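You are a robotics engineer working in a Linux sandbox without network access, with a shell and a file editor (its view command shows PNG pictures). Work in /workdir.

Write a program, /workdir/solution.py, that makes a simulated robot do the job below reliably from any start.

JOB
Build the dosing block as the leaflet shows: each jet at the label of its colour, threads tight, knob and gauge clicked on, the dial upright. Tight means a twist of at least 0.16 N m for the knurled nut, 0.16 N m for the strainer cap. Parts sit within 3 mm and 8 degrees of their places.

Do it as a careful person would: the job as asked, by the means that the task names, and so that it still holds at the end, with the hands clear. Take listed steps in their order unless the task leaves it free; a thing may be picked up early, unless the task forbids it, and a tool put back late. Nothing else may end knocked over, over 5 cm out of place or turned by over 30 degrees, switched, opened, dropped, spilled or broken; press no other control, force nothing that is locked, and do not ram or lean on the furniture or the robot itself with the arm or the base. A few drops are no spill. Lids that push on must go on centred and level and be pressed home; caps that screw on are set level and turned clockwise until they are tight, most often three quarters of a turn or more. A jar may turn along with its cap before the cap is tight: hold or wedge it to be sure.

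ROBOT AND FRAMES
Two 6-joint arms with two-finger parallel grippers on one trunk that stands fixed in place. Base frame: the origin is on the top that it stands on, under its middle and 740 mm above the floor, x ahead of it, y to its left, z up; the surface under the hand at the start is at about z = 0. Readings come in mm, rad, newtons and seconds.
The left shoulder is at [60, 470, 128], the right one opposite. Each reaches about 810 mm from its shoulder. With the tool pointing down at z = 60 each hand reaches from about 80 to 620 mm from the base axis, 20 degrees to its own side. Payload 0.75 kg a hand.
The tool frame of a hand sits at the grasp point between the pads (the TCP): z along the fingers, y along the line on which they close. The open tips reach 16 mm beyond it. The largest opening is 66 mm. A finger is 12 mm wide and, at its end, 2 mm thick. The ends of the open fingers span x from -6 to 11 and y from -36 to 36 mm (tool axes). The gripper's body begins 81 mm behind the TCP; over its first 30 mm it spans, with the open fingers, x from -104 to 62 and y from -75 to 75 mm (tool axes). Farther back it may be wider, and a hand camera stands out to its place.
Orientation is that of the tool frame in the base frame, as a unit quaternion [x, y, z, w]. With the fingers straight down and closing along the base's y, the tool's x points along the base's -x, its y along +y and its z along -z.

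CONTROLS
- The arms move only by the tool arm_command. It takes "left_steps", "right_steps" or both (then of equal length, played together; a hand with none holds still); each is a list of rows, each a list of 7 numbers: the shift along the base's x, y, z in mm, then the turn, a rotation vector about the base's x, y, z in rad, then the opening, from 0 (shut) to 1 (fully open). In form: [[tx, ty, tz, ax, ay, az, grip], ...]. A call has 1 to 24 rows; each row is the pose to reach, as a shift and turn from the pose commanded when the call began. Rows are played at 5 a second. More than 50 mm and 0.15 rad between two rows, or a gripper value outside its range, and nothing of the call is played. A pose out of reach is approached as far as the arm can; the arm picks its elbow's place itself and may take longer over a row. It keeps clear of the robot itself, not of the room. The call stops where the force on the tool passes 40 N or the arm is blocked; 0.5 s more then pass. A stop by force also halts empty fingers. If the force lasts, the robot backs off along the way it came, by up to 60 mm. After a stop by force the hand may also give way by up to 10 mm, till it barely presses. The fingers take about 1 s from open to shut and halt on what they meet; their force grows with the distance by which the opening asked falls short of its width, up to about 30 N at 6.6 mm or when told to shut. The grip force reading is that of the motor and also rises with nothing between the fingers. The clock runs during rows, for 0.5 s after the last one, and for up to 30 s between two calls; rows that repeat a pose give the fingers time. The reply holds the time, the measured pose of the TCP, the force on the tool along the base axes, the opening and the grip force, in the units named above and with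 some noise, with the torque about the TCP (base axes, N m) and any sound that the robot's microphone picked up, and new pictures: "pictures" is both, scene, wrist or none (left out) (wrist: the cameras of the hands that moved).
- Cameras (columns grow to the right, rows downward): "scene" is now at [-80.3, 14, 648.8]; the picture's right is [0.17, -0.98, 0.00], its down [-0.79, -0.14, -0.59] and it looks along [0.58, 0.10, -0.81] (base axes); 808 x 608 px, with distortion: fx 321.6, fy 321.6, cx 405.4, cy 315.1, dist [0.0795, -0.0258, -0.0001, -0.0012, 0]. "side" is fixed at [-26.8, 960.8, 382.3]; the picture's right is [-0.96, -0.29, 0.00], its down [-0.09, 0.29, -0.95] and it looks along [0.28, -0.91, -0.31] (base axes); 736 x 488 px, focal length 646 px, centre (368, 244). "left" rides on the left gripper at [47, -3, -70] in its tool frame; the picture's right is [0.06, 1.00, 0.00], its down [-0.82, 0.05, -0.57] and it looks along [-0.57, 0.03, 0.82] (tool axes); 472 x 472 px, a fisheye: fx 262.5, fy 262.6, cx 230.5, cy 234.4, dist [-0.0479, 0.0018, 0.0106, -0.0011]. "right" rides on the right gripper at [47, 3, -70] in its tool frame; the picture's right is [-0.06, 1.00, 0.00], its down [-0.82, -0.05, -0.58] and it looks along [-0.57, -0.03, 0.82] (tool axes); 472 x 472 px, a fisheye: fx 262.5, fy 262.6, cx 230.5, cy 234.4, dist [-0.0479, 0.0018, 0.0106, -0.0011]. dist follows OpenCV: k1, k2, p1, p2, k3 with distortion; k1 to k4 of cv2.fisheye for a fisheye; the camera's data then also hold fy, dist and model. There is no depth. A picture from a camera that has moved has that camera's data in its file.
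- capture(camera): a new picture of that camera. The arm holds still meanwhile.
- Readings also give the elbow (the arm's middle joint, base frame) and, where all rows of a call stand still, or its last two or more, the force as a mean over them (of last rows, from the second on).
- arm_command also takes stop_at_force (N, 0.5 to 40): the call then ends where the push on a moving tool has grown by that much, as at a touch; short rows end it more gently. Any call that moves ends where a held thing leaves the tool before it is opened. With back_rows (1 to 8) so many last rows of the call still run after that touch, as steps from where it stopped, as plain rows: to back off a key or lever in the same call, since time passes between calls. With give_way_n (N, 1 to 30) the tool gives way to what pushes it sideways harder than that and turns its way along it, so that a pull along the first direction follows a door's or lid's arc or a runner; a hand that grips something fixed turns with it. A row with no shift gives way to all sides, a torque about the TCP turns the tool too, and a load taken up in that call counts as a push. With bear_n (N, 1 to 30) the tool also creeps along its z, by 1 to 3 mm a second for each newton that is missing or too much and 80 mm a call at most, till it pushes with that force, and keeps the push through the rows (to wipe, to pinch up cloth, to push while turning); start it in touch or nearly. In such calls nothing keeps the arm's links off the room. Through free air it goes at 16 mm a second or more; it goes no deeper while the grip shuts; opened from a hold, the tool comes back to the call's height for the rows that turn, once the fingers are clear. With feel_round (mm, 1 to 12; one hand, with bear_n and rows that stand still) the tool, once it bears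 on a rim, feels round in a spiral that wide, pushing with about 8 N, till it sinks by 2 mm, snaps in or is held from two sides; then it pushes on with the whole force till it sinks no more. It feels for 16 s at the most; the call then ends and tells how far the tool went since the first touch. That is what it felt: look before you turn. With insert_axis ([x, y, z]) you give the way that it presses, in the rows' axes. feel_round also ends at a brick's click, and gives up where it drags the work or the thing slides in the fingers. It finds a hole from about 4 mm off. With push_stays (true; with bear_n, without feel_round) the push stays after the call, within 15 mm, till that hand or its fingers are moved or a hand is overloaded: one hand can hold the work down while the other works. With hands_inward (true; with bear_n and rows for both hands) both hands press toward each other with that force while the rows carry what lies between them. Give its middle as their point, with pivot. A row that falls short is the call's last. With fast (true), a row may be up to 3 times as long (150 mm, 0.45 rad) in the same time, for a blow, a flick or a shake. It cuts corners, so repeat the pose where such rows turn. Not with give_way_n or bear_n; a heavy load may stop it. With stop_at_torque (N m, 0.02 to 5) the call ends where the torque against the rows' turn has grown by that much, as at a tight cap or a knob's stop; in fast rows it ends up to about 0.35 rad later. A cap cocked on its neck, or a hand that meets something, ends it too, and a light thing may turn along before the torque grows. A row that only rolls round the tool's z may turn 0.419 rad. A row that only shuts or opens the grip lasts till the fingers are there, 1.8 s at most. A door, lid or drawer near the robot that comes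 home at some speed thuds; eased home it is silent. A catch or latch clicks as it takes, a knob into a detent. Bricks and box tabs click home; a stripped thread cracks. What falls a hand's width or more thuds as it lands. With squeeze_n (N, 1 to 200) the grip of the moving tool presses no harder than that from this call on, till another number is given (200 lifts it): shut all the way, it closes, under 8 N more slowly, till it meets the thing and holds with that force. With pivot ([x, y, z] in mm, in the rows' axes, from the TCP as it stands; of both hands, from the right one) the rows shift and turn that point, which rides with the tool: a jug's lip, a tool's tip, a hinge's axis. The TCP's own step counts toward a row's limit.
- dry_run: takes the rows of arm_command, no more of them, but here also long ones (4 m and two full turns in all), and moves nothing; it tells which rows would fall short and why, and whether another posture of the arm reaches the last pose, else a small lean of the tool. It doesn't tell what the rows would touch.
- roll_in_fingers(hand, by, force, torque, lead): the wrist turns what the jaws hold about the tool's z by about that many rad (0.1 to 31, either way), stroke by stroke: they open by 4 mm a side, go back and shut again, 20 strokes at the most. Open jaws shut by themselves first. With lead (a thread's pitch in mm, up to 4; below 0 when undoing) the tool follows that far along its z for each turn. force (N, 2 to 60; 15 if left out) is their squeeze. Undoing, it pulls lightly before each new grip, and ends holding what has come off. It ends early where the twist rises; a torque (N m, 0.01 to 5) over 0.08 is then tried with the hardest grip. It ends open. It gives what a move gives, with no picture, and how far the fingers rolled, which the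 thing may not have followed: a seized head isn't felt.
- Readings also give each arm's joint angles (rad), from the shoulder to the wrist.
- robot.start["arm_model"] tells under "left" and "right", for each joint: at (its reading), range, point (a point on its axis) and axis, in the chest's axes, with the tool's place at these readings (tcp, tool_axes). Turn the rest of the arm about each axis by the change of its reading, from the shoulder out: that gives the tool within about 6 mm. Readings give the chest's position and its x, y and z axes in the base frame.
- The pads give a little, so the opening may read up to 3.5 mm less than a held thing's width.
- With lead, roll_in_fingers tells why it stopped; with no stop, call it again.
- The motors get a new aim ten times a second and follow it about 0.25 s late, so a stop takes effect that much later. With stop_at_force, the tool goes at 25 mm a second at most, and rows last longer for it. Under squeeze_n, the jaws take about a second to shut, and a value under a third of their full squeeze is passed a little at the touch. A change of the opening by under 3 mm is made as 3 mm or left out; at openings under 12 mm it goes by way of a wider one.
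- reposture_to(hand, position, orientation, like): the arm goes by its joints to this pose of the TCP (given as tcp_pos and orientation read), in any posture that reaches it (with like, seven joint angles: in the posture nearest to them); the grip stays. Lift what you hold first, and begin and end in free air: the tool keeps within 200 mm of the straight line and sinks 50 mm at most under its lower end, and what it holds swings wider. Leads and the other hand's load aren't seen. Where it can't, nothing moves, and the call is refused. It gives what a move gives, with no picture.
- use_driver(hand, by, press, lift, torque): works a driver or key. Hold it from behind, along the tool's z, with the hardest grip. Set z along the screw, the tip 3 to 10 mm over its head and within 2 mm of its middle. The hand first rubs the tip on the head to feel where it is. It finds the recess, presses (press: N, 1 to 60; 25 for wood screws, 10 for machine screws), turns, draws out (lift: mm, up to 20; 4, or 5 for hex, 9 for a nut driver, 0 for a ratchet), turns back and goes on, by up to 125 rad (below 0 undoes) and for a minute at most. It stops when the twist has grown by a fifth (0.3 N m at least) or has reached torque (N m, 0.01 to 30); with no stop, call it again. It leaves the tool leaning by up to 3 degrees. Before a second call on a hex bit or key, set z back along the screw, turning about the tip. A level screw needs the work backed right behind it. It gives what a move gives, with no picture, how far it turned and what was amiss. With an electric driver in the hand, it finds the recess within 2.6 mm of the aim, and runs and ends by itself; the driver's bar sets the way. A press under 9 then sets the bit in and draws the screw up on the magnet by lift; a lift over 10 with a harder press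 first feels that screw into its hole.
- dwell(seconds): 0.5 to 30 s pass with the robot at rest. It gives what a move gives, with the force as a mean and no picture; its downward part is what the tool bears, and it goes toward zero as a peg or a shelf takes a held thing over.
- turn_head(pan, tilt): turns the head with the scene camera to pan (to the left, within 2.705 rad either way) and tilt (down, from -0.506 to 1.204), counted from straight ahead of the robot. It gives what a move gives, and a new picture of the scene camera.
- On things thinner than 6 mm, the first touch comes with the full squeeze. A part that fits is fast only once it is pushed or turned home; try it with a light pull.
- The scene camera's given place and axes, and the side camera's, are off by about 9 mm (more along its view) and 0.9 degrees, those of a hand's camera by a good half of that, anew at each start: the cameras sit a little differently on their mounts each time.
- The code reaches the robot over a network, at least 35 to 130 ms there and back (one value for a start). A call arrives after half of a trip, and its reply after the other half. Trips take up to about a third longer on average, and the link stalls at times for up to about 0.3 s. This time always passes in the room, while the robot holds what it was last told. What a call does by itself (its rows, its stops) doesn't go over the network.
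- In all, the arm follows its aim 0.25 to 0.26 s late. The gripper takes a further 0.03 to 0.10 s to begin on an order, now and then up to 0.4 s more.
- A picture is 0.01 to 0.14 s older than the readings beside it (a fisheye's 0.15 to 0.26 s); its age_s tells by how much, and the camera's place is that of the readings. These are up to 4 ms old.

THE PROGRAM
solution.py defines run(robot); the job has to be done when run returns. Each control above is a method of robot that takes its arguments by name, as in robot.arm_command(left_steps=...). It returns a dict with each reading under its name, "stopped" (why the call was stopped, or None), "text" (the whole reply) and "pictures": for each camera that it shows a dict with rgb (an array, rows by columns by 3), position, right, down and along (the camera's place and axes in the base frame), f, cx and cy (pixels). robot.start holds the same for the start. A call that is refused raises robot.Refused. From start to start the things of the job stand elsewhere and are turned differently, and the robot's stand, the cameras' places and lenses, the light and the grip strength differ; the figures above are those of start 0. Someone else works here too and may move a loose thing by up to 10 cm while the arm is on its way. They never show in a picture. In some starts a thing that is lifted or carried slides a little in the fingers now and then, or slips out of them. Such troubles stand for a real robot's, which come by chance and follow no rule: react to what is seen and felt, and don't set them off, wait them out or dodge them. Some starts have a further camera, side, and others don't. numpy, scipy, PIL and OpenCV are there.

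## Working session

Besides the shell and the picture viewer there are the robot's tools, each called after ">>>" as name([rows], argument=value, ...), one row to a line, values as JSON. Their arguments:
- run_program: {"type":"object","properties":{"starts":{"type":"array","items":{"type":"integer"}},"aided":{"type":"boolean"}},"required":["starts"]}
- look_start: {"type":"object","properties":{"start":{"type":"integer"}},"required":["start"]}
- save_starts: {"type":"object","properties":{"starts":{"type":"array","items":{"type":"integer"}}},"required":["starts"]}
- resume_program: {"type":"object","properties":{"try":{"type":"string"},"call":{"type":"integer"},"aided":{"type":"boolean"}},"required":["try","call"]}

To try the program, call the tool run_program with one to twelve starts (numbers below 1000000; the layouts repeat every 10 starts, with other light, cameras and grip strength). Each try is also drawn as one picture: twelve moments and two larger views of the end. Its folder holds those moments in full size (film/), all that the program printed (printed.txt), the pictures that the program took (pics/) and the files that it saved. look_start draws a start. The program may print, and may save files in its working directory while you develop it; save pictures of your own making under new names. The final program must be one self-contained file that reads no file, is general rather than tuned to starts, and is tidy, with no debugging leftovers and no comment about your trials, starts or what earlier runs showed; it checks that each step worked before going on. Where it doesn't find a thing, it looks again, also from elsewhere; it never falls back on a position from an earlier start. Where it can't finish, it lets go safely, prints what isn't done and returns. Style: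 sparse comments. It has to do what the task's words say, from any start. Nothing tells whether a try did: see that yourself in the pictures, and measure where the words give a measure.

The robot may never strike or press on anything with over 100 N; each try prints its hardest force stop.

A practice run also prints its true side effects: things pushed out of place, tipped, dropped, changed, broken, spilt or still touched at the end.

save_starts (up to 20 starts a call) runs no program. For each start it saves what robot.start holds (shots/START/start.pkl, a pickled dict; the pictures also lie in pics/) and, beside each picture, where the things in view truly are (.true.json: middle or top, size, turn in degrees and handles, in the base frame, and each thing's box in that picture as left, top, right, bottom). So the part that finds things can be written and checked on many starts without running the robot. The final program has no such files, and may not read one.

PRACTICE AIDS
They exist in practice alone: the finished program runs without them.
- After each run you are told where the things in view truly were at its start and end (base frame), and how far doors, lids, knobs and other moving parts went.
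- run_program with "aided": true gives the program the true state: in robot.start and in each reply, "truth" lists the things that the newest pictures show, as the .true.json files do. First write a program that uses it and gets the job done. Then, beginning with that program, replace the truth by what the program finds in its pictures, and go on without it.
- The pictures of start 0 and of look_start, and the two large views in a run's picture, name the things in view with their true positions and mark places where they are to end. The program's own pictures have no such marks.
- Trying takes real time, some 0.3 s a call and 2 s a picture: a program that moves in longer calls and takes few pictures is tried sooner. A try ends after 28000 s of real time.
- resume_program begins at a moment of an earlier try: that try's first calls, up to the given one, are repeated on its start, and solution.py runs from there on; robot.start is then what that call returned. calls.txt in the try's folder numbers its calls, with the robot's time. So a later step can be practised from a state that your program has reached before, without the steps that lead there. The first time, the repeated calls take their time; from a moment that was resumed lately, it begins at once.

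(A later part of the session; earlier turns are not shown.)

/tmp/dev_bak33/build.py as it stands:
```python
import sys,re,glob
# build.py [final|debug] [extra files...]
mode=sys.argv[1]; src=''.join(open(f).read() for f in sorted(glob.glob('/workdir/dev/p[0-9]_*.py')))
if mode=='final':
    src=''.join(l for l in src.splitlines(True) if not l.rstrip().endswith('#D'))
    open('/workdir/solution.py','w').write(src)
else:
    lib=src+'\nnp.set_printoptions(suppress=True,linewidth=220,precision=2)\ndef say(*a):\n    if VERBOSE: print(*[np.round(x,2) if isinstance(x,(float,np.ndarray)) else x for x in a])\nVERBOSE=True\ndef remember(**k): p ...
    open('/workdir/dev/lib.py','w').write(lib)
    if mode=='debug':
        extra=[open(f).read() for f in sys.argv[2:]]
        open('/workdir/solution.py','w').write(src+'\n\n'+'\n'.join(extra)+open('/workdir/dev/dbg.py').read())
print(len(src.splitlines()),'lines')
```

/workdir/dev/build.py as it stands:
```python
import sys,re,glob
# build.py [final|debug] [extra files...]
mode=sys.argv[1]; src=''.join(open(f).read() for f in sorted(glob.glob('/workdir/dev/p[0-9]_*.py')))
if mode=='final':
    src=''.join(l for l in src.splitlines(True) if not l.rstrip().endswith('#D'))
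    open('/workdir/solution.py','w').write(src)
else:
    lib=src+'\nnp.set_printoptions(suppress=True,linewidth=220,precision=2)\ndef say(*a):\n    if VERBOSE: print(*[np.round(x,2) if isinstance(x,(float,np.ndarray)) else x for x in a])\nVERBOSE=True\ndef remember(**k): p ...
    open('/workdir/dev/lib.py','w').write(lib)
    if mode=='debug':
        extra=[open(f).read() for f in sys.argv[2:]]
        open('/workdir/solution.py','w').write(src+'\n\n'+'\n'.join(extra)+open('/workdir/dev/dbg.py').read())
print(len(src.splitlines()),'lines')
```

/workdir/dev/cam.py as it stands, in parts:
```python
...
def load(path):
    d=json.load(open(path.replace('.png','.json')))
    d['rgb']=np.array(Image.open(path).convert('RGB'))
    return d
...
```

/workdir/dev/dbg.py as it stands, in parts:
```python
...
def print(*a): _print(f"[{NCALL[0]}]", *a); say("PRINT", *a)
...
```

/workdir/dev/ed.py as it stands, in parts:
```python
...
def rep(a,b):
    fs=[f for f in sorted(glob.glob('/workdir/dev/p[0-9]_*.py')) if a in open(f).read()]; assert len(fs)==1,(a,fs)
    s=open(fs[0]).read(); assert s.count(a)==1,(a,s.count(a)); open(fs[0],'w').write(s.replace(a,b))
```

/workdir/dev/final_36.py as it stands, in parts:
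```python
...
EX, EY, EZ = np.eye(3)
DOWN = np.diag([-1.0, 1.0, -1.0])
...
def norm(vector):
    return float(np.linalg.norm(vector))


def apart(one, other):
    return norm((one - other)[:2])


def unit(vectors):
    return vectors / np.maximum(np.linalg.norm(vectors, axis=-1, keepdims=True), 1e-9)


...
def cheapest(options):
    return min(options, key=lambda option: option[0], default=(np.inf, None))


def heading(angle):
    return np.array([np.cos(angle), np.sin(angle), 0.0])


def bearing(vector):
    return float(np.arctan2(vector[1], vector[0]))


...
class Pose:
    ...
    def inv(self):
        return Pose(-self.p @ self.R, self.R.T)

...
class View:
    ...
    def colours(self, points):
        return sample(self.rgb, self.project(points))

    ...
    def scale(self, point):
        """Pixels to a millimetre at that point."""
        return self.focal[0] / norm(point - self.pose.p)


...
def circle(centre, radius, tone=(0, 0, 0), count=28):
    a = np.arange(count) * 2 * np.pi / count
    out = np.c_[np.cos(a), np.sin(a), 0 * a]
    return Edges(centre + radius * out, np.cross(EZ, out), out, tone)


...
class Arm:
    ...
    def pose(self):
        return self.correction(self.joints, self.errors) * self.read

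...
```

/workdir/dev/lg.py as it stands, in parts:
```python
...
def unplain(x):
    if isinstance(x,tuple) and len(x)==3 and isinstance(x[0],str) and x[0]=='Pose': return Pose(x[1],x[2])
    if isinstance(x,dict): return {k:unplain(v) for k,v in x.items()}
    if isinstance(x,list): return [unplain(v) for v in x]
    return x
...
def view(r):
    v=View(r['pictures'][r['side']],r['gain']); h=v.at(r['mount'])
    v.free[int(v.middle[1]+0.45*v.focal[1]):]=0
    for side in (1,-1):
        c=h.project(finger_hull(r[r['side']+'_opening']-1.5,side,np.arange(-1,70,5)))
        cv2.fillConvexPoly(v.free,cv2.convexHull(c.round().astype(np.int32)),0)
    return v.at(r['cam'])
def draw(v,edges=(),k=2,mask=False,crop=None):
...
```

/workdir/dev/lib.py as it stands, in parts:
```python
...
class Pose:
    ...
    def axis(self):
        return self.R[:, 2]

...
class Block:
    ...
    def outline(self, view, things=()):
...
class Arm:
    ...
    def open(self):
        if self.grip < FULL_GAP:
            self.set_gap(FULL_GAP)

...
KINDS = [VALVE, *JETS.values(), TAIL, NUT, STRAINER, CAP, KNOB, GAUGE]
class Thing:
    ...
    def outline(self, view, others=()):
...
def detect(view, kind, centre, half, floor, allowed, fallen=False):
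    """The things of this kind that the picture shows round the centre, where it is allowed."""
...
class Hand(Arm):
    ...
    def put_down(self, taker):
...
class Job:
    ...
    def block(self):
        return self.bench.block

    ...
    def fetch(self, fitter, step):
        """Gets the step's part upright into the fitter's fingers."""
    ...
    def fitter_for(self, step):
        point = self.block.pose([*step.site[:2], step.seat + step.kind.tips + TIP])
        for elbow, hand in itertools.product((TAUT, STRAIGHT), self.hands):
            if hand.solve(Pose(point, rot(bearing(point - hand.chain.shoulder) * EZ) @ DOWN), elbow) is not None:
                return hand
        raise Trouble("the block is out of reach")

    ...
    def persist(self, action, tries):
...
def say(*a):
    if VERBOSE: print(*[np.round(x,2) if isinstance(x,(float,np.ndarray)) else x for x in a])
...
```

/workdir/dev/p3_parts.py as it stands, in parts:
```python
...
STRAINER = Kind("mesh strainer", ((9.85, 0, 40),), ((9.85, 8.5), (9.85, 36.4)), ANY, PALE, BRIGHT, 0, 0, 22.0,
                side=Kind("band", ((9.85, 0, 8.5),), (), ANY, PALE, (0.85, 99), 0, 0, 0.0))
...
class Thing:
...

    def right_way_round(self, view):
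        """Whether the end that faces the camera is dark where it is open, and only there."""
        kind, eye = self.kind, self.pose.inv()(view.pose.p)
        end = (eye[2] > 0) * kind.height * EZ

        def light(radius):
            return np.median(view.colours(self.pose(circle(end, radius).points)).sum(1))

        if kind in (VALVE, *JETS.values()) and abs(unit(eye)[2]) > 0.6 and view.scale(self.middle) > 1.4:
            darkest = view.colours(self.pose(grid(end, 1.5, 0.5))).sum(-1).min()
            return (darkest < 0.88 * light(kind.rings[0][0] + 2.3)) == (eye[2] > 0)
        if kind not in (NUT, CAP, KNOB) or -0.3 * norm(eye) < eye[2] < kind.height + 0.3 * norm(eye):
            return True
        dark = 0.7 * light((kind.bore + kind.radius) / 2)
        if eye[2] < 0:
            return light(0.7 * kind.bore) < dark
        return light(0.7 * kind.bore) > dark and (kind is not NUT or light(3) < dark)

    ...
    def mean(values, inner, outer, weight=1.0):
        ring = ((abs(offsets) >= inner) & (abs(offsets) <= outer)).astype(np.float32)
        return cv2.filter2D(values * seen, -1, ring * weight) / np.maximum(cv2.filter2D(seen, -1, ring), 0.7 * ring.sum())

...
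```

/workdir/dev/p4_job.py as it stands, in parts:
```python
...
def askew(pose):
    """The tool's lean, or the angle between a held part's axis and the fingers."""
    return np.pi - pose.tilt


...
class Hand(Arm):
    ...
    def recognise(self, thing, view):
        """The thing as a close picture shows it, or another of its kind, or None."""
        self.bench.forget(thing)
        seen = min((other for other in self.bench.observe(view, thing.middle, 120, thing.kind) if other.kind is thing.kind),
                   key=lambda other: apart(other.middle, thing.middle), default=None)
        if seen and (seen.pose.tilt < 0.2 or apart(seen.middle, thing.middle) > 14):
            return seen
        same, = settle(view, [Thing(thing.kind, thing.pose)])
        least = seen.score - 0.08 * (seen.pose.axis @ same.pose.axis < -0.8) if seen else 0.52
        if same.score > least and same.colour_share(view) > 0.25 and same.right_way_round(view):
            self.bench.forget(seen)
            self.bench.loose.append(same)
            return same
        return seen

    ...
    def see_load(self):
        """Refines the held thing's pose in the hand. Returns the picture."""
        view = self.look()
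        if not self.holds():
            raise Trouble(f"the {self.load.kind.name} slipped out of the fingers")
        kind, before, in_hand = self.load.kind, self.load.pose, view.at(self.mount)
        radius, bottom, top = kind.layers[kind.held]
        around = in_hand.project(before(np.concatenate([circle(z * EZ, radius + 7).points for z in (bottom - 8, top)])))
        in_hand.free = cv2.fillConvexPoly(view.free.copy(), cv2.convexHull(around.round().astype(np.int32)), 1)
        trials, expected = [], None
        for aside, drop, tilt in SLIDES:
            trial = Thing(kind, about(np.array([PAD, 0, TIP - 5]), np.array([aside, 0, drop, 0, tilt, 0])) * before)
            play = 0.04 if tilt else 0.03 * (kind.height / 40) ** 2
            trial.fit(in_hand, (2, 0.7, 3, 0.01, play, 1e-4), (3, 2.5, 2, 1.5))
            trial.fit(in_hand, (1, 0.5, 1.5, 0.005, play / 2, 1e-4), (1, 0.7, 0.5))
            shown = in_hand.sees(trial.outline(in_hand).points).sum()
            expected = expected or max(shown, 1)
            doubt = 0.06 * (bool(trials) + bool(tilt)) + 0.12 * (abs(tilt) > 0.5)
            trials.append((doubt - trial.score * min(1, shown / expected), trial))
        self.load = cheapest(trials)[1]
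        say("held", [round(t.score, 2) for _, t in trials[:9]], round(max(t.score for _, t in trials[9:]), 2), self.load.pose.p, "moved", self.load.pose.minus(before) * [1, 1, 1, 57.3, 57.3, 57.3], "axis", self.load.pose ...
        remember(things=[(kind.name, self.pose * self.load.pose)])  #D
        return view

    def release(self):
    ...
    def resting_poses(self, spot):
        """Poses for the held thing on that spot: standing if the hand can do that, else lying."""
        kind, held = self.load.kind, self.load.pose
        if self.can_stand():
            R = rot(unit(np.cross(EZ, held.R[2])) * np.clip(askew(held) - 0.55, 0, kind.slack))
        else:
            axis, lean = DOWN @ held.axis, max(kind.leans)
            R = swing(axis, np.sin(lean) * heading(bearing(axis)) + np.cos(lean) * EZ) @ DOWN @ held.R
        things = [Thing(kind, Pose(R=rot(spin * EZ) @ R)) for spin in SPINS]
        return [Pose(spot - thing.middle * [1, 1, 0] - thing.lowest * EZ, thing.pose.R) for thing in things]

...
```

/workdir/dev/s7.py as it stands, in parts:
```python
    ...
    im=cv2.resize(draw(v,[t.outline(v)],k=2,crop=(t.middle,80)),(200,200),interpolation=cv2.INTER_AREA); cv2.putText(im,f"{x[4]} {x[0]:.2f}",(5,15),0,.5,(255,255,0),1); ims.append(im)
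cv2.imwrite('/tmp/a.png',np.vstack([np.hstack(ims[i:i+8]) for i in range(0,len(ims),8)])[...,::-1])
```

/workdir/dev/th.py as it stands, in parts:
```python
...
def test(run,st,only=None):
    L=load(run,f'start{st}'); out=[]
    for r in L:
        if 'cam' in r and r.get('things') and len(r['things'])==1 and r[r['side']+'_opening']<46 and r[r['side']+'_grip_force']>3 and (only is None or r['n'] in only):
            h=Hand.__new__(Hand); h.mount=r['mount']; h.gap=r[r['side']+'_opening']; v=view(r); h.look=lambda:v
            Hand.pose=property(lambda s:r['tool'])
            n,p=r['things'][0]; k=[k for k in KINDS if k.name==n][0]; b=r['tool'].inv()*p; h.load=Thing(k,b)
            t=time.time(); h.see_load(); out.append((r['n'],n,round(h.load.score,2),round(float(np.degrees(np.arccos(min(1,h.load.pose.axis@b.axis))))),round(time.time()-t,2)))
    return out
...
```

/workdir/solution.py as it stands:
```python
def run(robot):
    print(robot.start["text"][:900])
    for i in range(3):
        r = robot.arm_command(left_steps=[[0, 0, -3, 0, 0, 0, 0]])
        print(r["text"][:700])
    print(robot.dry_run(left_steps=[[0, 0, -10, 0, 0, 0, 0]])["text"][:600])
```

```bash
cd /workdir/dev; cp final_36.py ../solution.py; mkdir -p bak36; cp p?_*.py bak36/; cat ed.py; python - <<'E'
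from ed import rep
rep('p3_parts.py', '''    def right_way_round(self, view):
        """Whether the end that faces the camera is dark where it is open, and only there."""
        kind, eye = self.kind, self.pose.inv()(view.pose.p)
        end = (eye[2] > 0) * kind.height * EZ

        def light(radius):
            return np.median(view.colours(self.pose(circle(end, radius).points)).sum(1))

''', '''    def turn_over(self):
        self.pose = self.pose * Pose(self.kind.height * EZ, DOWN)

    def band_at_foot(self, view):
        """For a strainer: 1 if its wide band shows at its foot, -1 if at its head, 0 if the picture cannot tell."""
        eye = self.pose.inv()(view.pose.p) - self.kind.height / 2 * EZ
        if view.scale(self.middle) * norm(unit(eye)[:2]) < 0.85:
            return 0
        side = self.kind.radius * np.array([heading(bearing(eye) + turn) for turn in np.linspace(-0.6, 0.6, 9)])
        foot, low, high, head = (view.colours(self.pose(side + z * EZ)).min(1).mean() for z in (6, 12, 28, 33.5))
        return int(0.8 * foot * high > low * head) - int(0.8 * low * head > foot * high)

    def right_way_round(self, view):
        """Whether the end that faces the camera is dark where it is open, and only there.
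        The strainer's ends look alike, so it counts as standing on its head only where its bands show that."""
        kind, eye = self.kind, self.pose.inv()(view.pose.p)
        end = (eye[2] > 0) * kind.height * EZ

        def light(radius):
            return np.median(view.colours(self.pose(circle(end, radius).points)).sum(1))

        if kind is STRAINER:
            return self.band_at_foot(view) >= (self.pose.tilt > 2.9)
''')
rep('p4_job.py', '''        if seen and (seen.pose.tilt < 0.2 or apart(seen.middle, thing.middle) > 14):
            return seen
''', '''        if seen and (seen.pose.tilt < 0.2 or apart(seen.middle, thing.middle) > 14):
            if seen.kind is STRAINER and seen.pose.axis @ thing.pose.axis < -0.95 and not seen.band_at_foot(view):
                seen.turn_over()
            return seen
''')
rep('p4_job.py', '''        self.load = cheapest(trials)[1]
''', '''        self.load = cheapest(trials)[1]
        if kind is STRAINER and self.load.band_at_foot(in_hand) < 0:
            say("TURNED OVER IN THE HAND")  #D
            self.load.turn_over()
''')
rep('p4_job.py', '''        """Poses for the held thing on that spot: standing if the hand can do that, else lying."""''',
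 '''        """Poses for the held thing on that spot: standing if the hand can do that, else lying or on its head."""''')
rep('p4_job.py', '''np.clip(askew(held) - 0.55, 0, kind.slack))
        else:
''', '''np.clip(askew(held) - 0.55, 0, kind.slack))
        elif askew(held) > 2.8:
            R = DOWN
        else:
''')
E
python build.py lib; cat xd.py | head -70
```

```text
import glob
def rep(a,b):
    fs=[f for f in sorted(glob.glob('/workdir/dev/p[0-9]_*.py')) if a in open(f).read()]; assert len(fs)==1,(a,fs)
    s=open(fs[0]).read(); assert s.count(a)==1,(a,s.count(a)); open(fs[0],'w').write(s.replace(a,b))
1878 lines
SAVE=True
LOUD=1
_pick=Hand.pick
def pick(self, thing, tool):
    _pick(self, thing, tool)
    key=len(self.bench.done); b=self.bench
    if not hasattr(b,'sab'): b.sab=set()
    if key in b.sab: return
    b.sab.add(key)
    rng=np.random.default_rng(int(abs(b.block.pose.p[0])*1000)+key)
    if rng.random()>(0.4 if key<12 else 0.8): return
    mode=rng.choice(['drop','tilt'])
    if mode=='drop':
        self.move(self.pose.up(rng.uniform(0,70)))
    else:
        for _ in range(20):
            t=Pose(self.pose.p+25*EZ, rot(heading(rng.uniform(0,6.3))*rng.uniform(0.6,1.0))@self.pose.R)
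            if self.solve(t) is not None and self.bench.clearance(t,66)>15: self.move(t); break
    print('SABOTAGE',mode,thing.kind.name,self.pose.p.round())
    self.set_gap(66); self.set_gap(0)
    raise Trouble('slipped')
Hand.pick=pick
_persist=Job.persist
def persist(self,action,tries):
    if tries!=12: return _persist(self,action,tries)
    try: _persist(self,action,6)
    except Trouble:
        step=self.remaining[0]; print('SKIPPED',step.kind.name); self.recover()
        self.bench.done.append((step,Pose([*step.site[:2],step.seat])))
        for h in self.hands:
            if h.load: h.put_down(h)
Job.persist=persistTraceback (most recent call last):
  File "<stdin>", line 2, in <module>
TypeError: rep() takes 2 positional arguments but 3 were given
```

```bash
cd /workdir/dev; python - <<'E'
from ed import rep
rep('''    def right_way_round(self, view):
        """Whether the end that faces the camera is dark where it is open, and only there."""
        kind, eye = self.kind, self.pose.inv()(view.pose.p)
        end = (eye[2] > 0) * kind.height * EZ

        def light(radius):
            return np.median(view.colours(self.pose(circle(end, radius).points)).sum(1))

''', '''    def turn_over(self):
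        self.pose = self.pose * Pose(self.kind.height * EZ, DOWN)

    def band_at_foot(self, view):
        """For a strainer: 1 if its wide band shows at its foot, -1 if at its head, 0 if the picture cannot tell."""
        eye = self.pose.inv()(view.pose.p) - self.kind.height / 2 * EZ
        if view.scale(self.middle) * norm(unit(eye)[:2]) < 0.85:
            return 0
        side = self.kind.radius * np.array([heading(bearing(eye) + turn) for turn in np.linspace(-0.6, 0.6, 9)])
        foot, low, high, head = (view.colours(self.pose(side + z * EZ)).min(1).mean() for z in (6, 12, 28, 33.5))
        return int(0.8 * foot * high > low * head) - int(0.8 * low * head > foot * high)

    def right_way_round(self, view):
        """Whether the end that faces the camera is dark where it is open, and only there.
        The strainer's ends look alike, so it counts as standing on its head only where its bands show that."""
        kind, eye = self.kind, self.pose.inv()(view.pose.p)
        end = (eye[2] > 0) * kind.height * EZ

        def light(radius):
            return np.median(view.colours(self.pose(circle(end, radius).points)).sum(1))

        if kind is STRAINER:
            return self.band_at_foot(view) >= (self.pose.tilt > 2.9)
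''')
rep('''        if seen and (seen.pose.tilt < 0.2 or apart(seen.middle, thing.middle) > 14):
            return seen
''', '''        if seen and (seen.pose.tilt < 0.2 or apart(seen.middle, thing.middle) > 14):
            if seen.kind is STRAINER and seen.pose.axis @ thing.pose.axis < -0.95 and not seen.band_at_foot(view):
                seen.turn_over()
            return seen
''')
rep('''        self.load = cheapest(trials)[1]
''', '''        self.load = cheapest(trials)[1]
        if kind is STRAINER and self.load.band_at_foot(in_hand) < 0:
            say("TURNED OVER IN THE HAND")  #D
            self.load.turn_over()
''')
rep('''        """Poses for the held thing on that spot: standing if the hand can do that, else lying."""''',
 '''        """Poses for the held thing on that spot: standing if the hand can do that, else lying or on its head."""''')
rep('''np.clip(askew(held) - 0.55, 0, kind.slack))
        else:
''', '''np.clip(askew(held) - 0.55, 0, kind.slack))
        elif askew(held) > 2.8:
            R = DOWN
        else:
''')
E
python build.py lib; cat > s8.py <<'E'
from lg import *
import lib, collections; lib.VERBOSE=False
R=unplain(pickle.load(open('/tmp/str.pkl','rb')))
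C=collections.Counter()
for i,r in enumerate(R):
    for p in r['pictures'].values():
        if p['rgb'].ndim<3: p['rgb']=cv2.imdecode(p['rgb'],1)
    v=view(r); pose=r['things'][0][1]; gap=r[r['side']+'_opening']; t=Thing(STRAINER,pose)
    cls='held' if gap<22 else 'lying' if 0.2<pose.tilt<2.9 else 'fitted' if 25<pose.p[2] and pose.tilt<0.2 else 'stand'
    b=t.band_at_foot(v); C[cls,b]+=1
    if b<0: print(cls,i,r['run'],r['n'])
    if cls in('stand','lying') and gap>50:
        f=[x for x in detect(v,STRAINER,t.middle,60,2.0,lambda p:True,True) if apart(x.middle,t.middle)<12]
        if not f: C[cls,'none']+=1; print('none',i,r['run'],r['n']); continue
        w=max(f,key=lambda x:x.merit); d=w.pose.axis@pose.axis
        C[cls,'same' if d>0.9 else 'flipped' if d<-0.9 else 'other']+=1
        if d<0.9: print(cls,'differs',i,r['run'],r['n'],round(d,2),round(w.score,2))
print(sorted(C.items(),key=str))
E
export OMP_NUM_THREADS=1 OPENBLAS_NUM_THREADS=1; timeout 550 python s8.py
```

```text
1900 lines
none 90 034_start62 183
none 92 034_start62 202
none 107 034_start63 987
none 126 034_start68 867
lying 127 034_start68 873
lying 168 034_start69 414
lying differs 168 034_start69 414 -1.0 0.76
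lying 169 034_start69 453
lying differs 169 034_start69 453 -1.0 0.79
lying 170 034_start69 496
lying differs 170 034_start69 496 -0.99 0.78
lying 171 034_start69 502
lying differs 171 034_start69 502 -0.99 0.73
lying 172 034_start69 507
held 173 034_start69 521
stand differs 174 034_start69 547 -1.0 0.75
stand differs 175 034_start69 550 -1.0 0.64
stand differs 176 034_start69 553 -1.0 0.78
held 192 035_start61 819
none 197 035_start62 228
none 229 035_start66 142
none 230 035_start66 148
[(('fitted', 0), 14), (('held', -1), 2), (('held', 0), 38), (('held', 1), 57), (('lying', 'flipped'), 4), (('lying', 'none'), 7), (('lying', 'same'), 21), (('lying', -1), 6), (('lying', 0), 2), (('lying', 1), 44), (('stand', 'flipped'), 3), (('stand', 'same'), 83), (('stand', 0), 86), (('stand', 1), 2)]
```

```bash
cd /workdir/dev; export OMP_NUM_THREADS=1 OPENBLAS_NUM_THREADS=1; cat > s9.py <<'E'
from lg import *
import lib; lib.VERBOSE=False
R=unplain(pickle.load(open('/tmp/str.pkl','rb')))
orig=Thing.right_way_round
for i in (90,92,107,126,197):
    r=R[i]
    for p in r['pictures'].values():
        if p['rgb'].ndim<3: p['rgb']=cv2.imdecode(p['rgb'],1)
    v=view(r); t=Thing(STRAINER,r['things'][0][1])
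    Thing.right_way_round=lambda s,v:True
    print(i,[(round(x.score,2),round(x.pose.axis@t.pose.axis,1),x.band_at_foot(v)) for x in detect(v,STRAINER,t.middle,60,2.0,lambda p:True,True) if apart(x.middle,t.middle)<12])
E
timeout 500 python s9.py
cat > xf.py <<'E'
SAVE=False
LOUD=1
def work(self):
    self.persist(self.prepare, 4)
    step=[s for s in self.steps if s.kind is STRAINER][0]
    self.steps=[step]
    hand=self.fitter_for(step)
    self.fetch(hand, step); hand.put_down(hand)
    band, rwr = Thing.band_at_foot, Thing.right_way_round
    rng=int(abs(self.block.pose.p[0])*1000)
    Thing.band_at_foot=lambda s,v:0
    if CASE(rng)=='invert':
        # believe that it is inverted, so that it really gets inverted
        t=[t for t in self.bench.loose if t.kind is STRAINER][0]; t.turn_over()
        Thing.right_way_round=lambda s,v: rwr(s,v) if s.kind is not STRAINER else s.pose.tilt>2.9 or s.pose.tilt<0.2 or band(s,v)<=0
        self.persist(lambda a:self.fetch(hand, step),4); hand.put_down(hand)
    Thing.band_at_foot, Thing.right_way_round = band, rwr
    print('NOW', CASE(rng))
    try: self.persist(self.fit_next, 12)
    except Trouble: print('FAILED')
    self.persist(self.withdraw, 4)
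Job.work=work
CASE=lambda r:'invert'
E
python build.py debug xf.py
```

```text
90 []
92 []
107 []
126 [(0.65, np.float64(-1.0), -1)]
197 [(0.63, np.float64(-1.0), -1), (0.64, np.float64(-1.0), -1)]
1900 lines
```

>>> run_program(starts=[170,171,173,175,176,178], aided=true)

```text
start 170: the program ran to its end; ended at 1341 s after 640 calls; force stops 0; side effects: none; picture: runs/038_start170/film.png
truly, at the start (base frame, mm): dosing block middle [315.0, 106.0, 30.0], turned -166.0 degrees; check valve middle [405.0, 417.0, 17.0], turned -90.0 degrees; green jet middle [330.0, 293.0, 13.0], turned -90.0 degrees; hose tail middle [223.0, 487.0, 22.0], turned 121.0 degrees; check valve middle [405.0, 355.0, 17.0], turned -90.0 degrees; blue jet middle [292.0, 442.0, 13.0], turned 66.0 degrees; hose tail middle [161.0, 328.0, 22.0], turned 124.0 degrees; check valve middle [405.0, 293.0, 17.0], turned -90.0 degrees; red jet middle [318.0, 372.0, 13.0], turned 178.0 degrees; hose tail middle [170.0, 262.0, 22.0], turned 39.0 degrees; mesh strainer middle [330.0, -115.0, 24.0], turned -90.0 degrees; knurled nut middle [405.0, -107.0, 23.0], turned -90.0 degrees; knurled nut middle [405.0, -175.0, 23.0], turned -90.0 degrees; knurled nut middle [405.0, -243.0, 23.0], turned -90.0 degrees; strainer cap middle [337.0, -205.0, 26.0], turned -4.0 degrees; flow knob middle [227.0, -142.0, 15.0], turned 34.0 degrees
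truly, at the end (base frame, mm): dosing block middle [315.0, 106.0, 30.0], turned -166.0 degrees; check valve middle [405.0, 417.0, 17.0], turned -90.0 degrees; green jet middle [330.0, 293.0, 13.0], turned -90.0 degrees; hose tail middle [223.0, 487.0, 22.0], turned 121.0 degrees; check valve middle [405.0, 355.0, 17.0], turned -90.0 degrees; blue jet middle [292.0, 442.0, 13.0], turned 66.0 degrees; hose tail middle [161.0, 328.0, 22.0], turned 124.0 degrees; check valve middle [405.0, 293.0, 17.0], turned -90.0 degrees; red jet middle [318.0, 372.0, 13.0], turned 178.0 degrees; hose tail middle [170.0, 262.0, 22.0], turned 39.0 degrees; mesh strainer middle [126.0, 147.0, 10.0], turned 135.0 degrees; knurled nut middle [405.0, -107.0, 23.0], turned -90.0 degrees; knurled nut middle [405.0, -175.0, 23.0], turned -90.0 degrees; knurled nut middle [405.0, -243.0, 23.0], turned -90.0 degrees; strainer cap middle [337.0, -205.0, 26.0], turned -4.0 degrees; flow knob middle [227.0, -142.0, 15.0], turned 34.0 degrees
[260] attempt 1: the fingers missed the mesh strainer
[477] attempt 2: no mesh strainer is to be found within reach
[561] attempt 3: no mesh strainer is to be found within reach
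[640] attempt 4: no mesh strainer is to be found within reach
[640] Traceback (most recent call last):
  File "solution.py", line 1985, in run
    try: _run(Spy(robot))
         ~~~~^^^^^^^^^^^^
  File "solution.py", line 1900, in run
    Job(robot).work()
    ~~~~~~~~~~~~~~~^^
  File "solution.py", line 1918, in work
    self.persist(lambda a:self.fetch(hand, step),4); hand.put_down(hand)
    ~~~~~~~~~~~~^^^^^^^^^^^^^^^^^^^^^^^^^^^^^^^^^^^
  File "solution.py", line 1875, in persist
    raise Trouble("gave up")
<run_path>.Trouble: gave up

[640] calls 640 real 1044 cpu 427 sim 1340.8

start 171: the program ran to its end; ended at 391 s after 282 calls; force stops 0; side effects: none; picture: runs/038_start171/film.png
truly, at the start (base frame, mm): dosing block middle [376.0, 101.0, 30.0], turned -95.0 degrees; check valve middle [405.0, 417.0, 17.0], turned -90.0 degrees; green jet middle [330.0, 293.0, 13.0], turned -90.0 degrees; hose tail middle [237.0, 403.0, 26.0], turned -178.0 degrees; check valve middle [405.0, 355.0, 17.0], turned -90.0 degrees; blue jet middle [305.0, 441.0, 13.0], turned -155.0 degrees; hose tail middle [283.0, 337.0, 26.0], turned 102.0 degrees; check valve middle [405.0, 293.0, 17.0], turned -90.0 degrees; red jet middle [282.0, 381.0, 13.0], turned 159.0 degrees; hose tail middle [225.0, 318.0, 26.0], turned 86.0 degrees; mesh strainer middle [330.0, -115.0, 24.0], turned -90.0 degrees; knurled nut middle [405.0, -107.0, 23.0], turned -90.0 degrees; knurled nut middle [405.0, -175.0, 23.0], turned -90.0 degrees; knurled nut middle [405.0, -243.0, 23.0], turned -90.0 degrees; strainer cap middle [339.0, -180.0, 26.0], turned -19.0 degrees; flow knob middle [185.0, -113.0, 11.0], turned 101.0 degrees
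truly, at the end (base frame, mm): dosing block middle [376.0, 101.0, 30.0], turned -95.0 degrees; check valve middle [405.0, 417.0, 17.0], turned -90.0 degrees; green jet middle [330.0, 293.0, 13.0], turned -90.0 degrees; hose tail middle [237.0, 403.0, 26.0], turned -178.0 degrees; check valve middle [405.0, 355.0, 17.0], turned -90.0 degrees; blue jet middle [305.0, 441.0, 13.0], turned -155.0 degrees; hose tail middle [283.0, 337.0, 26.0], turned 102.0 degrees; check valve middle [405.0, 293.0, 17.0], turned -90.0 degrees; red jet middle [282.0, 381.0, 13.0], turned 159.0 degrees; hose tail middle [225.0, 318.0, 26.0], turned 86.0 degrees; mesh strainer middle [347.0, 178.0, 58.0], turned -85.0 degrees; knurled nut middle [405.0, -107.0, 23.0], turned -90.0 degrees; knurled nut middle [405.0, -175.0, 23.0], turned -90.0 degrees; knurled nut middle [405.0, -243.0, 23.0], turned -90.0 degrees; strainer cap middle [339.0, -180.0, 26.0], turned -19.0 degrees; flow knob middle [185.0, -113.0, 11.0], turned 101.0 degrees
[242] NOW invert
[282] calls 282 real 271 cpu 54 sim 390.8

start 173: the program ran to its end; ended at 611 s after 419 calls; force stops 0; side effects: none; picture: runs/038_start173/film.png
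truly, at the start (base frame, mm): dosing block middle [357.0, 150.0, 30.0], turned -85.0 degrees; check valve middle [405.0, 467.0, 17.0], turned -90.0 degrees; green jet middle [330.0, 343.0, 13.0], turned -90.0 degrees; hose tail middle [278.0, 457.0, 26.0], turned 103.0 degrees; check valve middle [405.0, 405.0, 17.0], turned -90.0 degrees; blue jet middle [330.0, 467.0, 13.0], turned -90.0 degrees; hose tail middle [176.0, 299.0, 22.0], turned 102.0 degrees; check valve middle [405.0, 343.0, 17.0], turned -90.0 degrees; red jet middle [327.0, 426.0, 13.0], turned -134.0 degrees; hose tail middle [287.0, 356.0, 26.0], turned 25.0 degrees; mesh strainer middle [330.0, -65.0, 24.0], turned -90.0 degrees; knurled nut middle [405.0, -57.0, 23.0], turned -90.0 degrees; knurled nut middle [405.0, -125.0, 23.0], turned -90.0 degrees; knurled nut middle [405.0, -193.0, 23.0], turned -90.0 degrees; strainer cap middle [345.0, -254.0, 22.0], turned 130.0 degrees; flow knob middle [173.0, -22.0, 11.0], turned 9.0 degrees
truly, at the end (base frame, mm): dosing block middle [357.0, 150.0, 30.0], turned -85.0 degrees; check valve middle [405.0, 467.0, 17.0], turned -90.0 degrees; green jet middle [330.0, 343.0, 13.0], turned -90.0 degrees; hose tail middle [278.0, 457.0, 26.0], turned 103.0 degrees; check valve middle [405.0, 405.0, 17.0], turned -90.0 degrees; blue jet middle [330.0, 467.0, 13.0], turned -90.0 degrees; hose tail middle [176.0, 299.0, 22.0], turned 102.0 degrees; check valve middle [405.0, 343.0, 17.0], turned -90.0 degrees; red jet middle [327.0, 426.0, 13.0], turned -134.0 degrees; hose tail middle [287.0, 356.0, 26.0], turned 25.0 degrees; mesh strainer middle [315.0, 222.0, 58.0], turned -167.0 degrees; knurled nut middle [405.0, -57.0, 23.0], turned -90.0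 degrees; knurled nut middle [405.0, -125.0, 23.0], turned -90.0 degrees; knurled nut middle [405.0, -193.0, 23.0], turned -90.0 degrees; strainer cap middle [345.0, -254.0, 22.0], turned 130.0 degrees; flow knob middle [173.0, -22.0, 11.0], turned 9.0 degrees
[237] NOW invert
[279] attempt 1: the mesh strainer has shifted in the fingers
[419] calls 419 real 519 cpu 144 sim 611.3

start 175: the program ran to its end; ended at 524 s after 362 calls; force stops 0; side effects: none; picture: runs/038_start175/film.png
truly, at the start (base frame, mm): dosing block middle [331.0, 98.0, 30.0], turned -173.0 degrees; check valve middle [404.0, 466.0, 17.0], turned -90.0 degrees; green jet middle [328.0, 343.0, 13.0], turned -90.0 degrees; hose tail middle [254.0, 482.0, 26.0], turned 21.0 degrees; check valve middle [404.0, 404.0, 17.0], turned -91.0 degrees; blue jet middle [330.0, 486.0, 13.0], turned -172.0 degrees; hose tail middle [165.0, 349.0, 22.0], turned 52.0 degrees; check valve middle [403.0, 342.0, 17.0], turned -91.0 degrees; red jet middle [292.0, 398.0, 13.0], turned 37.0 degrees; hose tail middle [248.0, 400.0, 26.0], turned -24.0 degrees; mesh strainer middle [330.0, -65.0, 24.0], turned -90.0 degrees; knurled nut middle [405.0, -57.0, 23.0], turned -90.0 degrees; knurled nut middle [405.0, -125.0, 23.0], turned -90.0 degrees; knurled nut middle [405.0, -193.0, 23.0], turned -90.0 degrees; strainer cap middle [289.0, -262.0, 22.0], turned 105.0 degrees; flow knob middle [175.0, -97.0, 11.0], turned 57.0 degrees
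truly, at the end (base frame, mm): dosing block middle [331.0, 98.0, 30.0], turned -173.0 degrees; check valve middle [404.0, 466.0, 17.0], turned -90.0 degrees; green jet middle [328.0, 343.0, 13.0], turned -90.0 degrees; hose tail middle [254.0, 482.0, 26.0], turned 21.0 degrees; check valve middle [404.0, 404.0, 17.0], turned -91.0 degrees; blue jet middle [330.0, 486.0, 13.0], turned -172.0 degrees; hose tail middle [165.0, 349.0, 22.0], turned 52.0 degrees; check valve middle [403.0, 342.0, 17.0], turned -91.0 degrees; red jet middle [292.0, 398.0, 13.0], turned 37.0 degrees; hose tail middle [248.0, 400.0, 26.0], turned -24.0 degrees; mesh strainer middle [400.0, 143.0, 58.0], turned -40.0 degrees; knurled nut middle [405.0, -57.0, 23.0], turned -90.0 degrees; knurled nut middle [405.0, -125.0, 23.0], turned -90.0 degrees; knurled nut middle [405.0, -193.0, 23.0], turned -90.0 degrees; strainer cap middle [289.0, -262.0, 22.0], turned 105.0 degrees; flow knob middle [175.0, -97.0, 11.0], turned 57.0 degrees
[243] NOW invert
[362] calls 362 real 383 cpu 79 sim 523.7

start 176: the program ran to its end; ended at 1051 s after 644 calls; force stops 0; side effects: none; picture: runs/038_start176/film.png
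truly, at the start (base frame, mm): dosing block middle [273.0, 91.0, 30.0], turned 177.0 degrees; check valve middle [405.0, 417.0, 17.0], turned -90.0 degrees; green jet middle [330.0, 293.0, 13.0], turned -90.0 degrees; hose tail middle [271.0, 383.0, 26.0], turned -166.0 degrees; check valve middle [405.0, 355.0, 17.0], turned -90.0 degrees; blue jet middle [277.0, 481.0, 9.0], turned 145.0 degrees; hose tail middle [180.0, 309.0, 22.0], turned -112.0 degrees; check valve middle [405.0, 293.0, 17.0], turned -90.0 degrees; red jet middle [310.0, 356.0, 13.0], turned 167.0 degrees; hose tail middle [232.0, 292.0, 26.0], turned -143.0 degrees; mesh strainer middle [330.0, -115.0, 24.0], turned -90.0 degrees; knurled nut middle [405.0, -107.0, 23.0], turned -90.0 degrees; knurled nut middle [405.0, -175.0, 23.0], turned -90.0 degrees; knurled nut middle [405.0, -243.0, 23.0], turned -90.0 degrees; strainer cap middle [330.0, -225.0, 26.0], turned -90.0 degrees; flow knob middle [163.0, -161.0, 11.0], turned 164.0 degrees
truly, at the end (base frame, mm): dosing block middle [273.0, 91.0, 30.0], turned 177.0 degrees; check valve middle [405.0, 417.0, 17.0], turned -90.0 degrees; green jet middle [330.0, 293.0, 13.0], turned -90.0 degrees; hose tail middle [271.0, 383.0, 26.0], turned -166.0 degrees; check valve middle [405.0, 355.0, 17.0], turned -90.0 degrees; blue jet middle [277.0, 481.0, 9.0], turned 145.0 degrees; hose tail middle [180.0, 309.0, 22.0], turned -112.0 degrees; check valve middle [405.0, 293.0, 17.0], turned -90.0 degrees; red jet middle [310.0, 356.0, 13.0], turned 167.0 degrees; hose tail middle [232.0, 292.0, 26.0], turned -143.0 degrees; mesh strainer middle [350.0, 122.0, 58.0], turned 66.0 degrees; knurled nut middle [405.0, -107.0, 23.0], turned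 -90.0 degrees; knurled nut middle [405.0, -175.0, 23.0], turned -90.0 degrees; knurled nut middle [405.0, -243.0, 23.0], turned -90.0 degrees; strainer cap middle [330.0, -225.0, 26.0], turned -90.0 degrees; flow knob middle [163.0, -161.0, 11.0], turned 164.0 degrees
[273] NOW invert
[312] attempt 1: the mesh strainer has shifted in the fingers
[387] attempt 2: the fingers missed the mesh strainer
[413] attempt 3: the fingers missed the mesh strainer
[432] attempt 4: the fingers missed the mesh strainer
[533] attempt 5: no mesh strainer is to be found within reach
[644] calls 644 real 836 cpu 284 sim 1050.4

start 178: the program ran to its end; ended at 624 s after 416 calls; force stops 0; side effects: none; picture: runs/038_start178/film.png
truly, at the start (base frame, mm): dosing block middle [346.0, 94.0, 30.0], turned -94.0 degrees; check valve middle [405.0, 417.0, 17.0], turned -90.0 degrees; green jet middle [330.0, 293.0, 13.0], turned -90.0 degrees; hose tail middle [226.0, 473.0, 22.0], turned 104.0 degrees; check valve middle [405.0, 355.0, 17.0], turned -90.0 degrees; blue jet middle [281.0, 494.0, 9.0], turned 56.0 degrees; hose tail middle [165.0, 293.0, 22.0], turned -27.0 degrees; check valve middle [405.0, 293.0, 17.0], turned -90.0 degrees; red jet middle [277.0, 402.0, 13.0], turned -84.0 degrees; hose tail middle [191.0, 343.0, 22.0], turned 73.0 degrees; mesh strainer middle [330.0, -115.0, 24.0], turned -90.0 degrees; knurled nut middle [405.0, -107.0, 23.0], turned -90.0 degrees; knurled nut middle [405.0, -175.0, 23.0], turned -90.0 degrees; knurled nut middle [405.0, -243.0, 23.0], turned -90.0 degrees; strainer cap middle [93.0, -224.0, 22.0], turned 78.0 degrees; flow knob middle [179.0, -109.0, 11.0], turned 154.0 degrees
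truly, at the end (base frame, mm): dosing block middle [346.0, 94.0, 30.0], turned -94.0 degrees; check valve middle [405.0, 417.0, 17.0], turned -90.0 degrees; green jet middle [330.0, 293.0, 13.0], turned -90.0 degrees; hose tail middle [226.0, 473.0, 22.0], turned 104.0 degrees; check valve middle [405.0, 355.0, 17.0], turned -90.0 degrees; blue jet middle [281.0, 494.0, 9.0], turned 56.0 degrees; hose tail middle [165.0, 293.0, 22.0], turned -27.0 degrees; check valve middle [405.0, 293.0, 17.0], turned -90.0 degrees; red jet middle [277.0, 402.0, 13.0], turned -84.0 degrees; hose tail middle [191.0, 343.0, 22.0], turned 73.0 degrees; mesh strainer middle [315.0, 171.0, 58.0], turned 167.0 degrees; knurled nut middle [405.0, -107.0, 23.0], turned -90.0 degrees; knurled nut middle [405.0, -175.0, 23.0], turned -90.0 degrees; knurled nut middle [405.0, -243.0, 23.0], turned -90.0 degrees; strainer cap middle [93.0, -224.0, 22.0], turned 78.0 degrees; flow knob middle [179.0, -109.0, 11.0], turned 154.0 degrees
[243] NOW invert
[288] attempt 1: the mesh strainer has shifted in the fingers
[416] calls 416 real 512 cpu 145 sim 624.0
```

```bash
cd /workdir/dev; export OMP_NUM_THREADS=1 OPENBLAS_NUM_THREADS=1; for s in 171 170 176; do echo == $s; grep -E "mesh|TURNED|PRINT|leaned|gripped|put down|held" ../runs/038_start$s/say.txt | grep -v "observed \[('[a-ln-z]" | sed 's/held \[[^]]*\]/held/' | awk -F'[][]' '$2>130' | cut -c1-150 | head -42; done
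```

```text
== 171
[135] leaned look 0.48 [ 0.52  0.39 -2.15] 137.41
[139] gripped 18.2 [15.3  -2.26 -5.09] short -0.04
[145] held 0.53 [15.35 -0.11 -5.35] moved [ 0.05 -0.11 -0.27 -0.18  2.38 -0.  ] axis [-37.15   0.13  43.63]
[164] put down [162.13 104.74  10.76] [ 14.78 -55.36   0.52]
[167]  observed [('mesh strainer', 165, 87, 7, 0.71, 1.6)]
[168] seen mesh strainer [159.61 106.31   7.25] 89.62 0.72 15.42
[172] leaned look 0.54 [0.07 0.75 0.8 ] 50.82
[181] gripped 18.4 [17.2  -0.68 23.35] short 1.84
[187] held 0.53 [16.19 -0.29 25.39] moved [-1.01 -0.29  2.04  0.03 -1.02  0.  ] axis [-43.85   0.02 -36.89]
[208] put down [151.55  66.86   2.7 ] [ 2.95 -8.13 56.64]
[214]  observed [('mesh strainer', 150, 73, 21, 0.76, 0.0)]
[215] seen mesh strainer [150.7   71.74   0.94] 2.01 0.78 0.01
[222] gripped 18.4 [ 3.18  0.29 38.44] short 0.47
[228] held 0.3 [ 2.23  0.1  37.25] moved [-0.95  0.1  -1.2  -0.12 -3.22 -0.  ] axis [  5.03  -0.12 -57.08]
[242] put down [167.28  91.47   7.07] [ 0.05 -0.18 57.3 ]
[242] PRINT NOW invert
[245]  observed [('mesh strainer', 167, 92, 20, 0.73, 0.0)]
[246] seen mesh strainer [167.34  91.45  -0.63] 1.92 0.67 0.01
[253] gripped 18.4 [ 2.9  -1.18 38.3 ] short 0.31
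[261] held 0.36 [ 1.63 -0.15 41.36] moved [-1.27 -0.15  3.06  0.31 -2.34  0.  ] axis [  4.15   0.31 -57.15]
[273] STOPPED stopped in row 4 (left hand): it sank and bears again, or is held from two sides; the commanded pose is now the measured one
[279] PLACED mesh strainer 0.79 [-0.36 -0.1   1.08 -0.36  2.03 -0.  ]
[282] PRINT calls 282 real 271 cpu 54 sim 390.8
== 170
[135] put down [142.72 -58.99  -0.01] [-0.04  0.27 57.3 ]
[142]  observed [('mesh strainer', 146, -58, 20, 0.75, 0.1)]
[143] seen mesh strainer [143.81 -57.93  42.15] 175.18 0.81 -179.95
[148] leaned look 0.43 [ 0.23  0.56 -0.48] 137.74
[153] gripped 18.2 [17.72  1.88 -6.52] short -0.95
[160] held 0.31 [15.6   0.48 -5.1 ] moved [-2.12  0.48  1.41  0.33  2.78  0.  ] axis [-36.27  -0.25  44.36]
[176] put down [ 93.36 147.86  10.69] [ 0.25 57.3   0.14]
[184]  observed [('mesh strainer', 95, 166, 10, 0.66, 1.7)]
[185] seen mesh strainer [ 95.22 147.28   6.2 ] 88.05 0.71 3.15
[190] leaned look 0.58 [-0.27 -0.52  0.53] 108.15
[206] gripped 18.2 [23.73 -1.    3.73] short 1.94
[212] held 0.43 [22.49 -0.22  3.45] moved [-1.25 -0.22 -0.28  0.17  0.59  0.  ] axis [-54.11  -0.06  18.85]
[233] put down [122.74 -56.91   9.22] [57.3  -0.05  0.35]
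[240] seen mesh strainer [115.54 -56.56   8.44] 96.29 0.59 -98.68
[244] leaned look 0.46 [-1.58  0.67  1.25] 55.29
[260] gripped 34.2 [-10.24  -1.05  23.38] short 6.31
[260] PRINT attempt 1: the fingers missed the mesh strainer
[270] seen mesh strainer [121.2  -56.93   7.33] 87.67 0.52 -87.08
[281] gripped 18.2 [22.82  0.12 10.05] short 1.17
[287] held 0.62 [23.52  0.11  6.15] moved [ 0.71  0.11 -3.9  -0.    5.19  0.  ] axis [-57.24  -0.     2.69]
[310] put down [118.57  72.53  10.51] [ 0.35 57.3   0.03]
[317]  observed [('mesh strainer', 117, 96, 10, 0.64, 1.6)]
[318] seen mesh strainer [116.88  75.93   9.17] 92.5 0.64 -5.94
[326] gripped 18.2 [24.22  0.9   7.76] short 0.69
[332] held 0.63 [25.51  0.19  4.9 ] moved [ 1.29  0.19 -2.85  0.07  1.1   0.  ] axis [-57.18  -0.     3.76]
[347] put down [127.19  75.71  10.62] [-28.99  49.42   0.37]
[355]  observed [('mesh strainer', 118, 93, 9, 0.63, 1.6)]
[356] seen mesh strainer [127.7   76.06   8.07] 88.75 0.65 29.37
[360] leaned look 0.56 [-0.45 -1.3   0.53] 57.04
[369] gripped 18.2 [19.61 -1.72 21.95] short 1.85
[376] held 0.52 [22.13  0.16 17.59] moved [ 2.53  0.16 -4.36 -0.09  9.25 -0.01] axis [-52.55  -0.03 -22.84]
[396] put down [ 94.92 126.35   1.64] [-7.39 -7.28 56.35]
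[449]  observed [('mesh strainer', 573, 11, 13, 0.67, 1.6)]
[477] PRINT attempt 2: no mesh strainer is to be found within reach
[561] PRINT attempt 3: no mesh strainer is to be found within reach
[640] PRINT attempt 4: no mesh strainer is to be found within reach
[640] PRINT Traceback (most recent call last):
[640] PRINT calls 640 real 1044 cpu 427 sim 1340.8
== 176
[134] seen mesh strainer [138.39 -50.77  40.58] 176.18 0.87 -179.99
[137] seen mesh strainer [138.33 -49.75  41.14] 175.58 0.86 -179.94
[142] leaned look 0.72 [ 0.37  0.24 -1.31] 139.88
[147] gripped 18.4 [16.09  1.56 -6.69] short 0.45
[155] held 0.31 [15.98 -0.49 -6.68] moved [-0.11 -0.49  0.02 -0.46  0.51 -0.  ] axis [-36.42   0.35  44.23]
[169] put down [  81.11 -201.18   11.06] [-0.44 57.3   0.27]
[178] seen mesh strainer [  82.75 -207.96   11.52] 92.74 0.69 -0.87
[184] leaned look 0.48 [ 0.67 -0.61 -0.49] 54.37
[211] gripped 18.4 [-13.94  -0.    24.9 ] short 2.98
[217] held 0.3 [-14.4    0.17  22.53] moved [-0.46  0.17 -2.37 -0.23  3.75  0.  ] axis [ 44.74  -0.14 -35.8 ]
[239] put down [145.45 -66.49   3.45] [-10.5    0.21  56.33]
[244] seen mesh strainer [146.99 -67.5    1.9 ] 2.23 0.73 0.0
[250] gripped 18.4 [-0.81  1.8  36.21] short -1.77
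[256] held 0.33 [-1.71  0.24 35.59] moved [-0.9   0.24 -0.62 -0.11 -0.67 -0.  ] axis [  3.44  -0.11 -57.2 ]
[273] put down [155.45 -67.54   2.08] [-0.08  0.36 57.3 ]
[273] PRINT NOW invert
[277] seen mesh strainer [155.37 -67.25   1.27] 2.05 0.78 -0.0
[285] gripped 18.4 [ 2.   -0.22 37.74] short -0.24
[292] TURNED OVER IN THE HAND
[292] held 0.44 [ 3.7   0.24 -4.53] moved [   1.7     0.24  -42.27 -173.59  -45.9    -4.37] axis [-0.99 -0.19 57.29]
[298] held 0.35 [ 3.62  0.2  -4.5 ] moved [-0.09 -0.04  0.02 -0.15 -0.89  0.  ] axis [-1.88 -0.04 57.27]
[312] put down [142.81 -55.25  41.97] [  0.05  -0.19 -57.3 ]
[312] PRINT attempt 1: the mesh strainer has shifted in the fingers
[320]  observed [('mesh strainer', 140, -52, 22, 0.77, 0.1)]
[321] seen mesh strainer [139.33 -51.82  41.15] 177.51 0.83 -180.0
[326] leaned look 0.58 [-0.12  0.64 -0.49] 142.1
[331] gripped 18.4 [15.01 -0.26 -7.47] short 0.47
[338] held 0.38 [14.32 -0.23 -6.11] moved [-0.69 -0.23  1.36  0.39  3.32 -0.  ] axis [-32.74  -0.31  47.03]
[355] put down [  49.99 -154.74    8.96] [49.64 28.62  0.36]
[363] seen mesh strainer [  89.72 -112.14    4.3 ] 89.5 0.78 -58.18
[368] seen mesh strainer [  86.99 -111.29    6.06] 95.83 0.62 -70.47
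[372] leaned look 0.36 [-1.97 -2.06 -0.53] 55.09
[387] gripped 33.7 [-8.01  0.47 27.36] short 9.02
[387] PRINT attempt 2: the fingers missed the mesh strainer
[397] seen mesh strainer [  81.16 -101.73    7.17] 95.42 0.85 -67.37
[400] seen mesh strainer [  81.21 -102.26    5.48] 95.04 0.78 -65.88
[404] leaned look 0.49 [-3.05 -1.54 -0.07] 54.48
[413] gripped 27.5 [-11.42  -0.85  27.72] short 7.16
[413] PRINT attempt 3: the fingers missed the mesh strainer
[419] seen mesh strainer [  80.97 -101.98    5.16] 94.54 0.76 -67.47
[423] leaned look 0.4 [-1.32 -1.34  1.01] 53.15
[432] gripped 33.7 [-11.75   0.29  27.08] short 7.27
```

```bash
cd /workdir/dev; export OMP_NUM_THREADS=1 OPENBLAS_NUM_THREADS=1; cat > sh6.py <<'E'
from lg import *
import lib; lib.VERBOSE=False
ims=[]
for a in sys.argv[2:]:
    st,cs=a.split(':'); L=load(int(sys.argv[1]),f'start{st}')
    for c in cs.split(','):
        q=[r for r in L if r['n']>=int(c)-1 and r.get('things')][0]
        r=[r for r in L if r['n']<=q['n'] and 'cam' in r][-1]; v=view(r)
        th=[Thing([k for k in KINDS if k.name==n][0],p) for n,p in q['things']]
        im=cv2.resize(draw(v,[t.outline(v) for t in th],k=2,crop=(th[0].middle,85)),(280,280),interpolation=cv2.INTER_AREA)
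        cv2.putText(im,f"{st}:{r['n']} b{th[0].band_at_foot(v)} res{v.scale(th[0].middle)*norm(unit(th[0].pose.inv()(v.pose.p)-20*EZ)[:2]):.2f}",(5,15),0,.5,(255,255,0),1); ims.append(im)
while len(ims)%6: ims.append(ims[0]*0)
cv2.imwrite('/tmp/a.png',np.vstack([np.hstack(ims[i:i+6]) for i in range(0,len(ims),6)])[...,::-1])
E
python sh6.py 38 171:135,145,168,187,228,261 170:160,185,190,240,244,376 176:292,363,372,400,404,423
```

```text
(no output)
```

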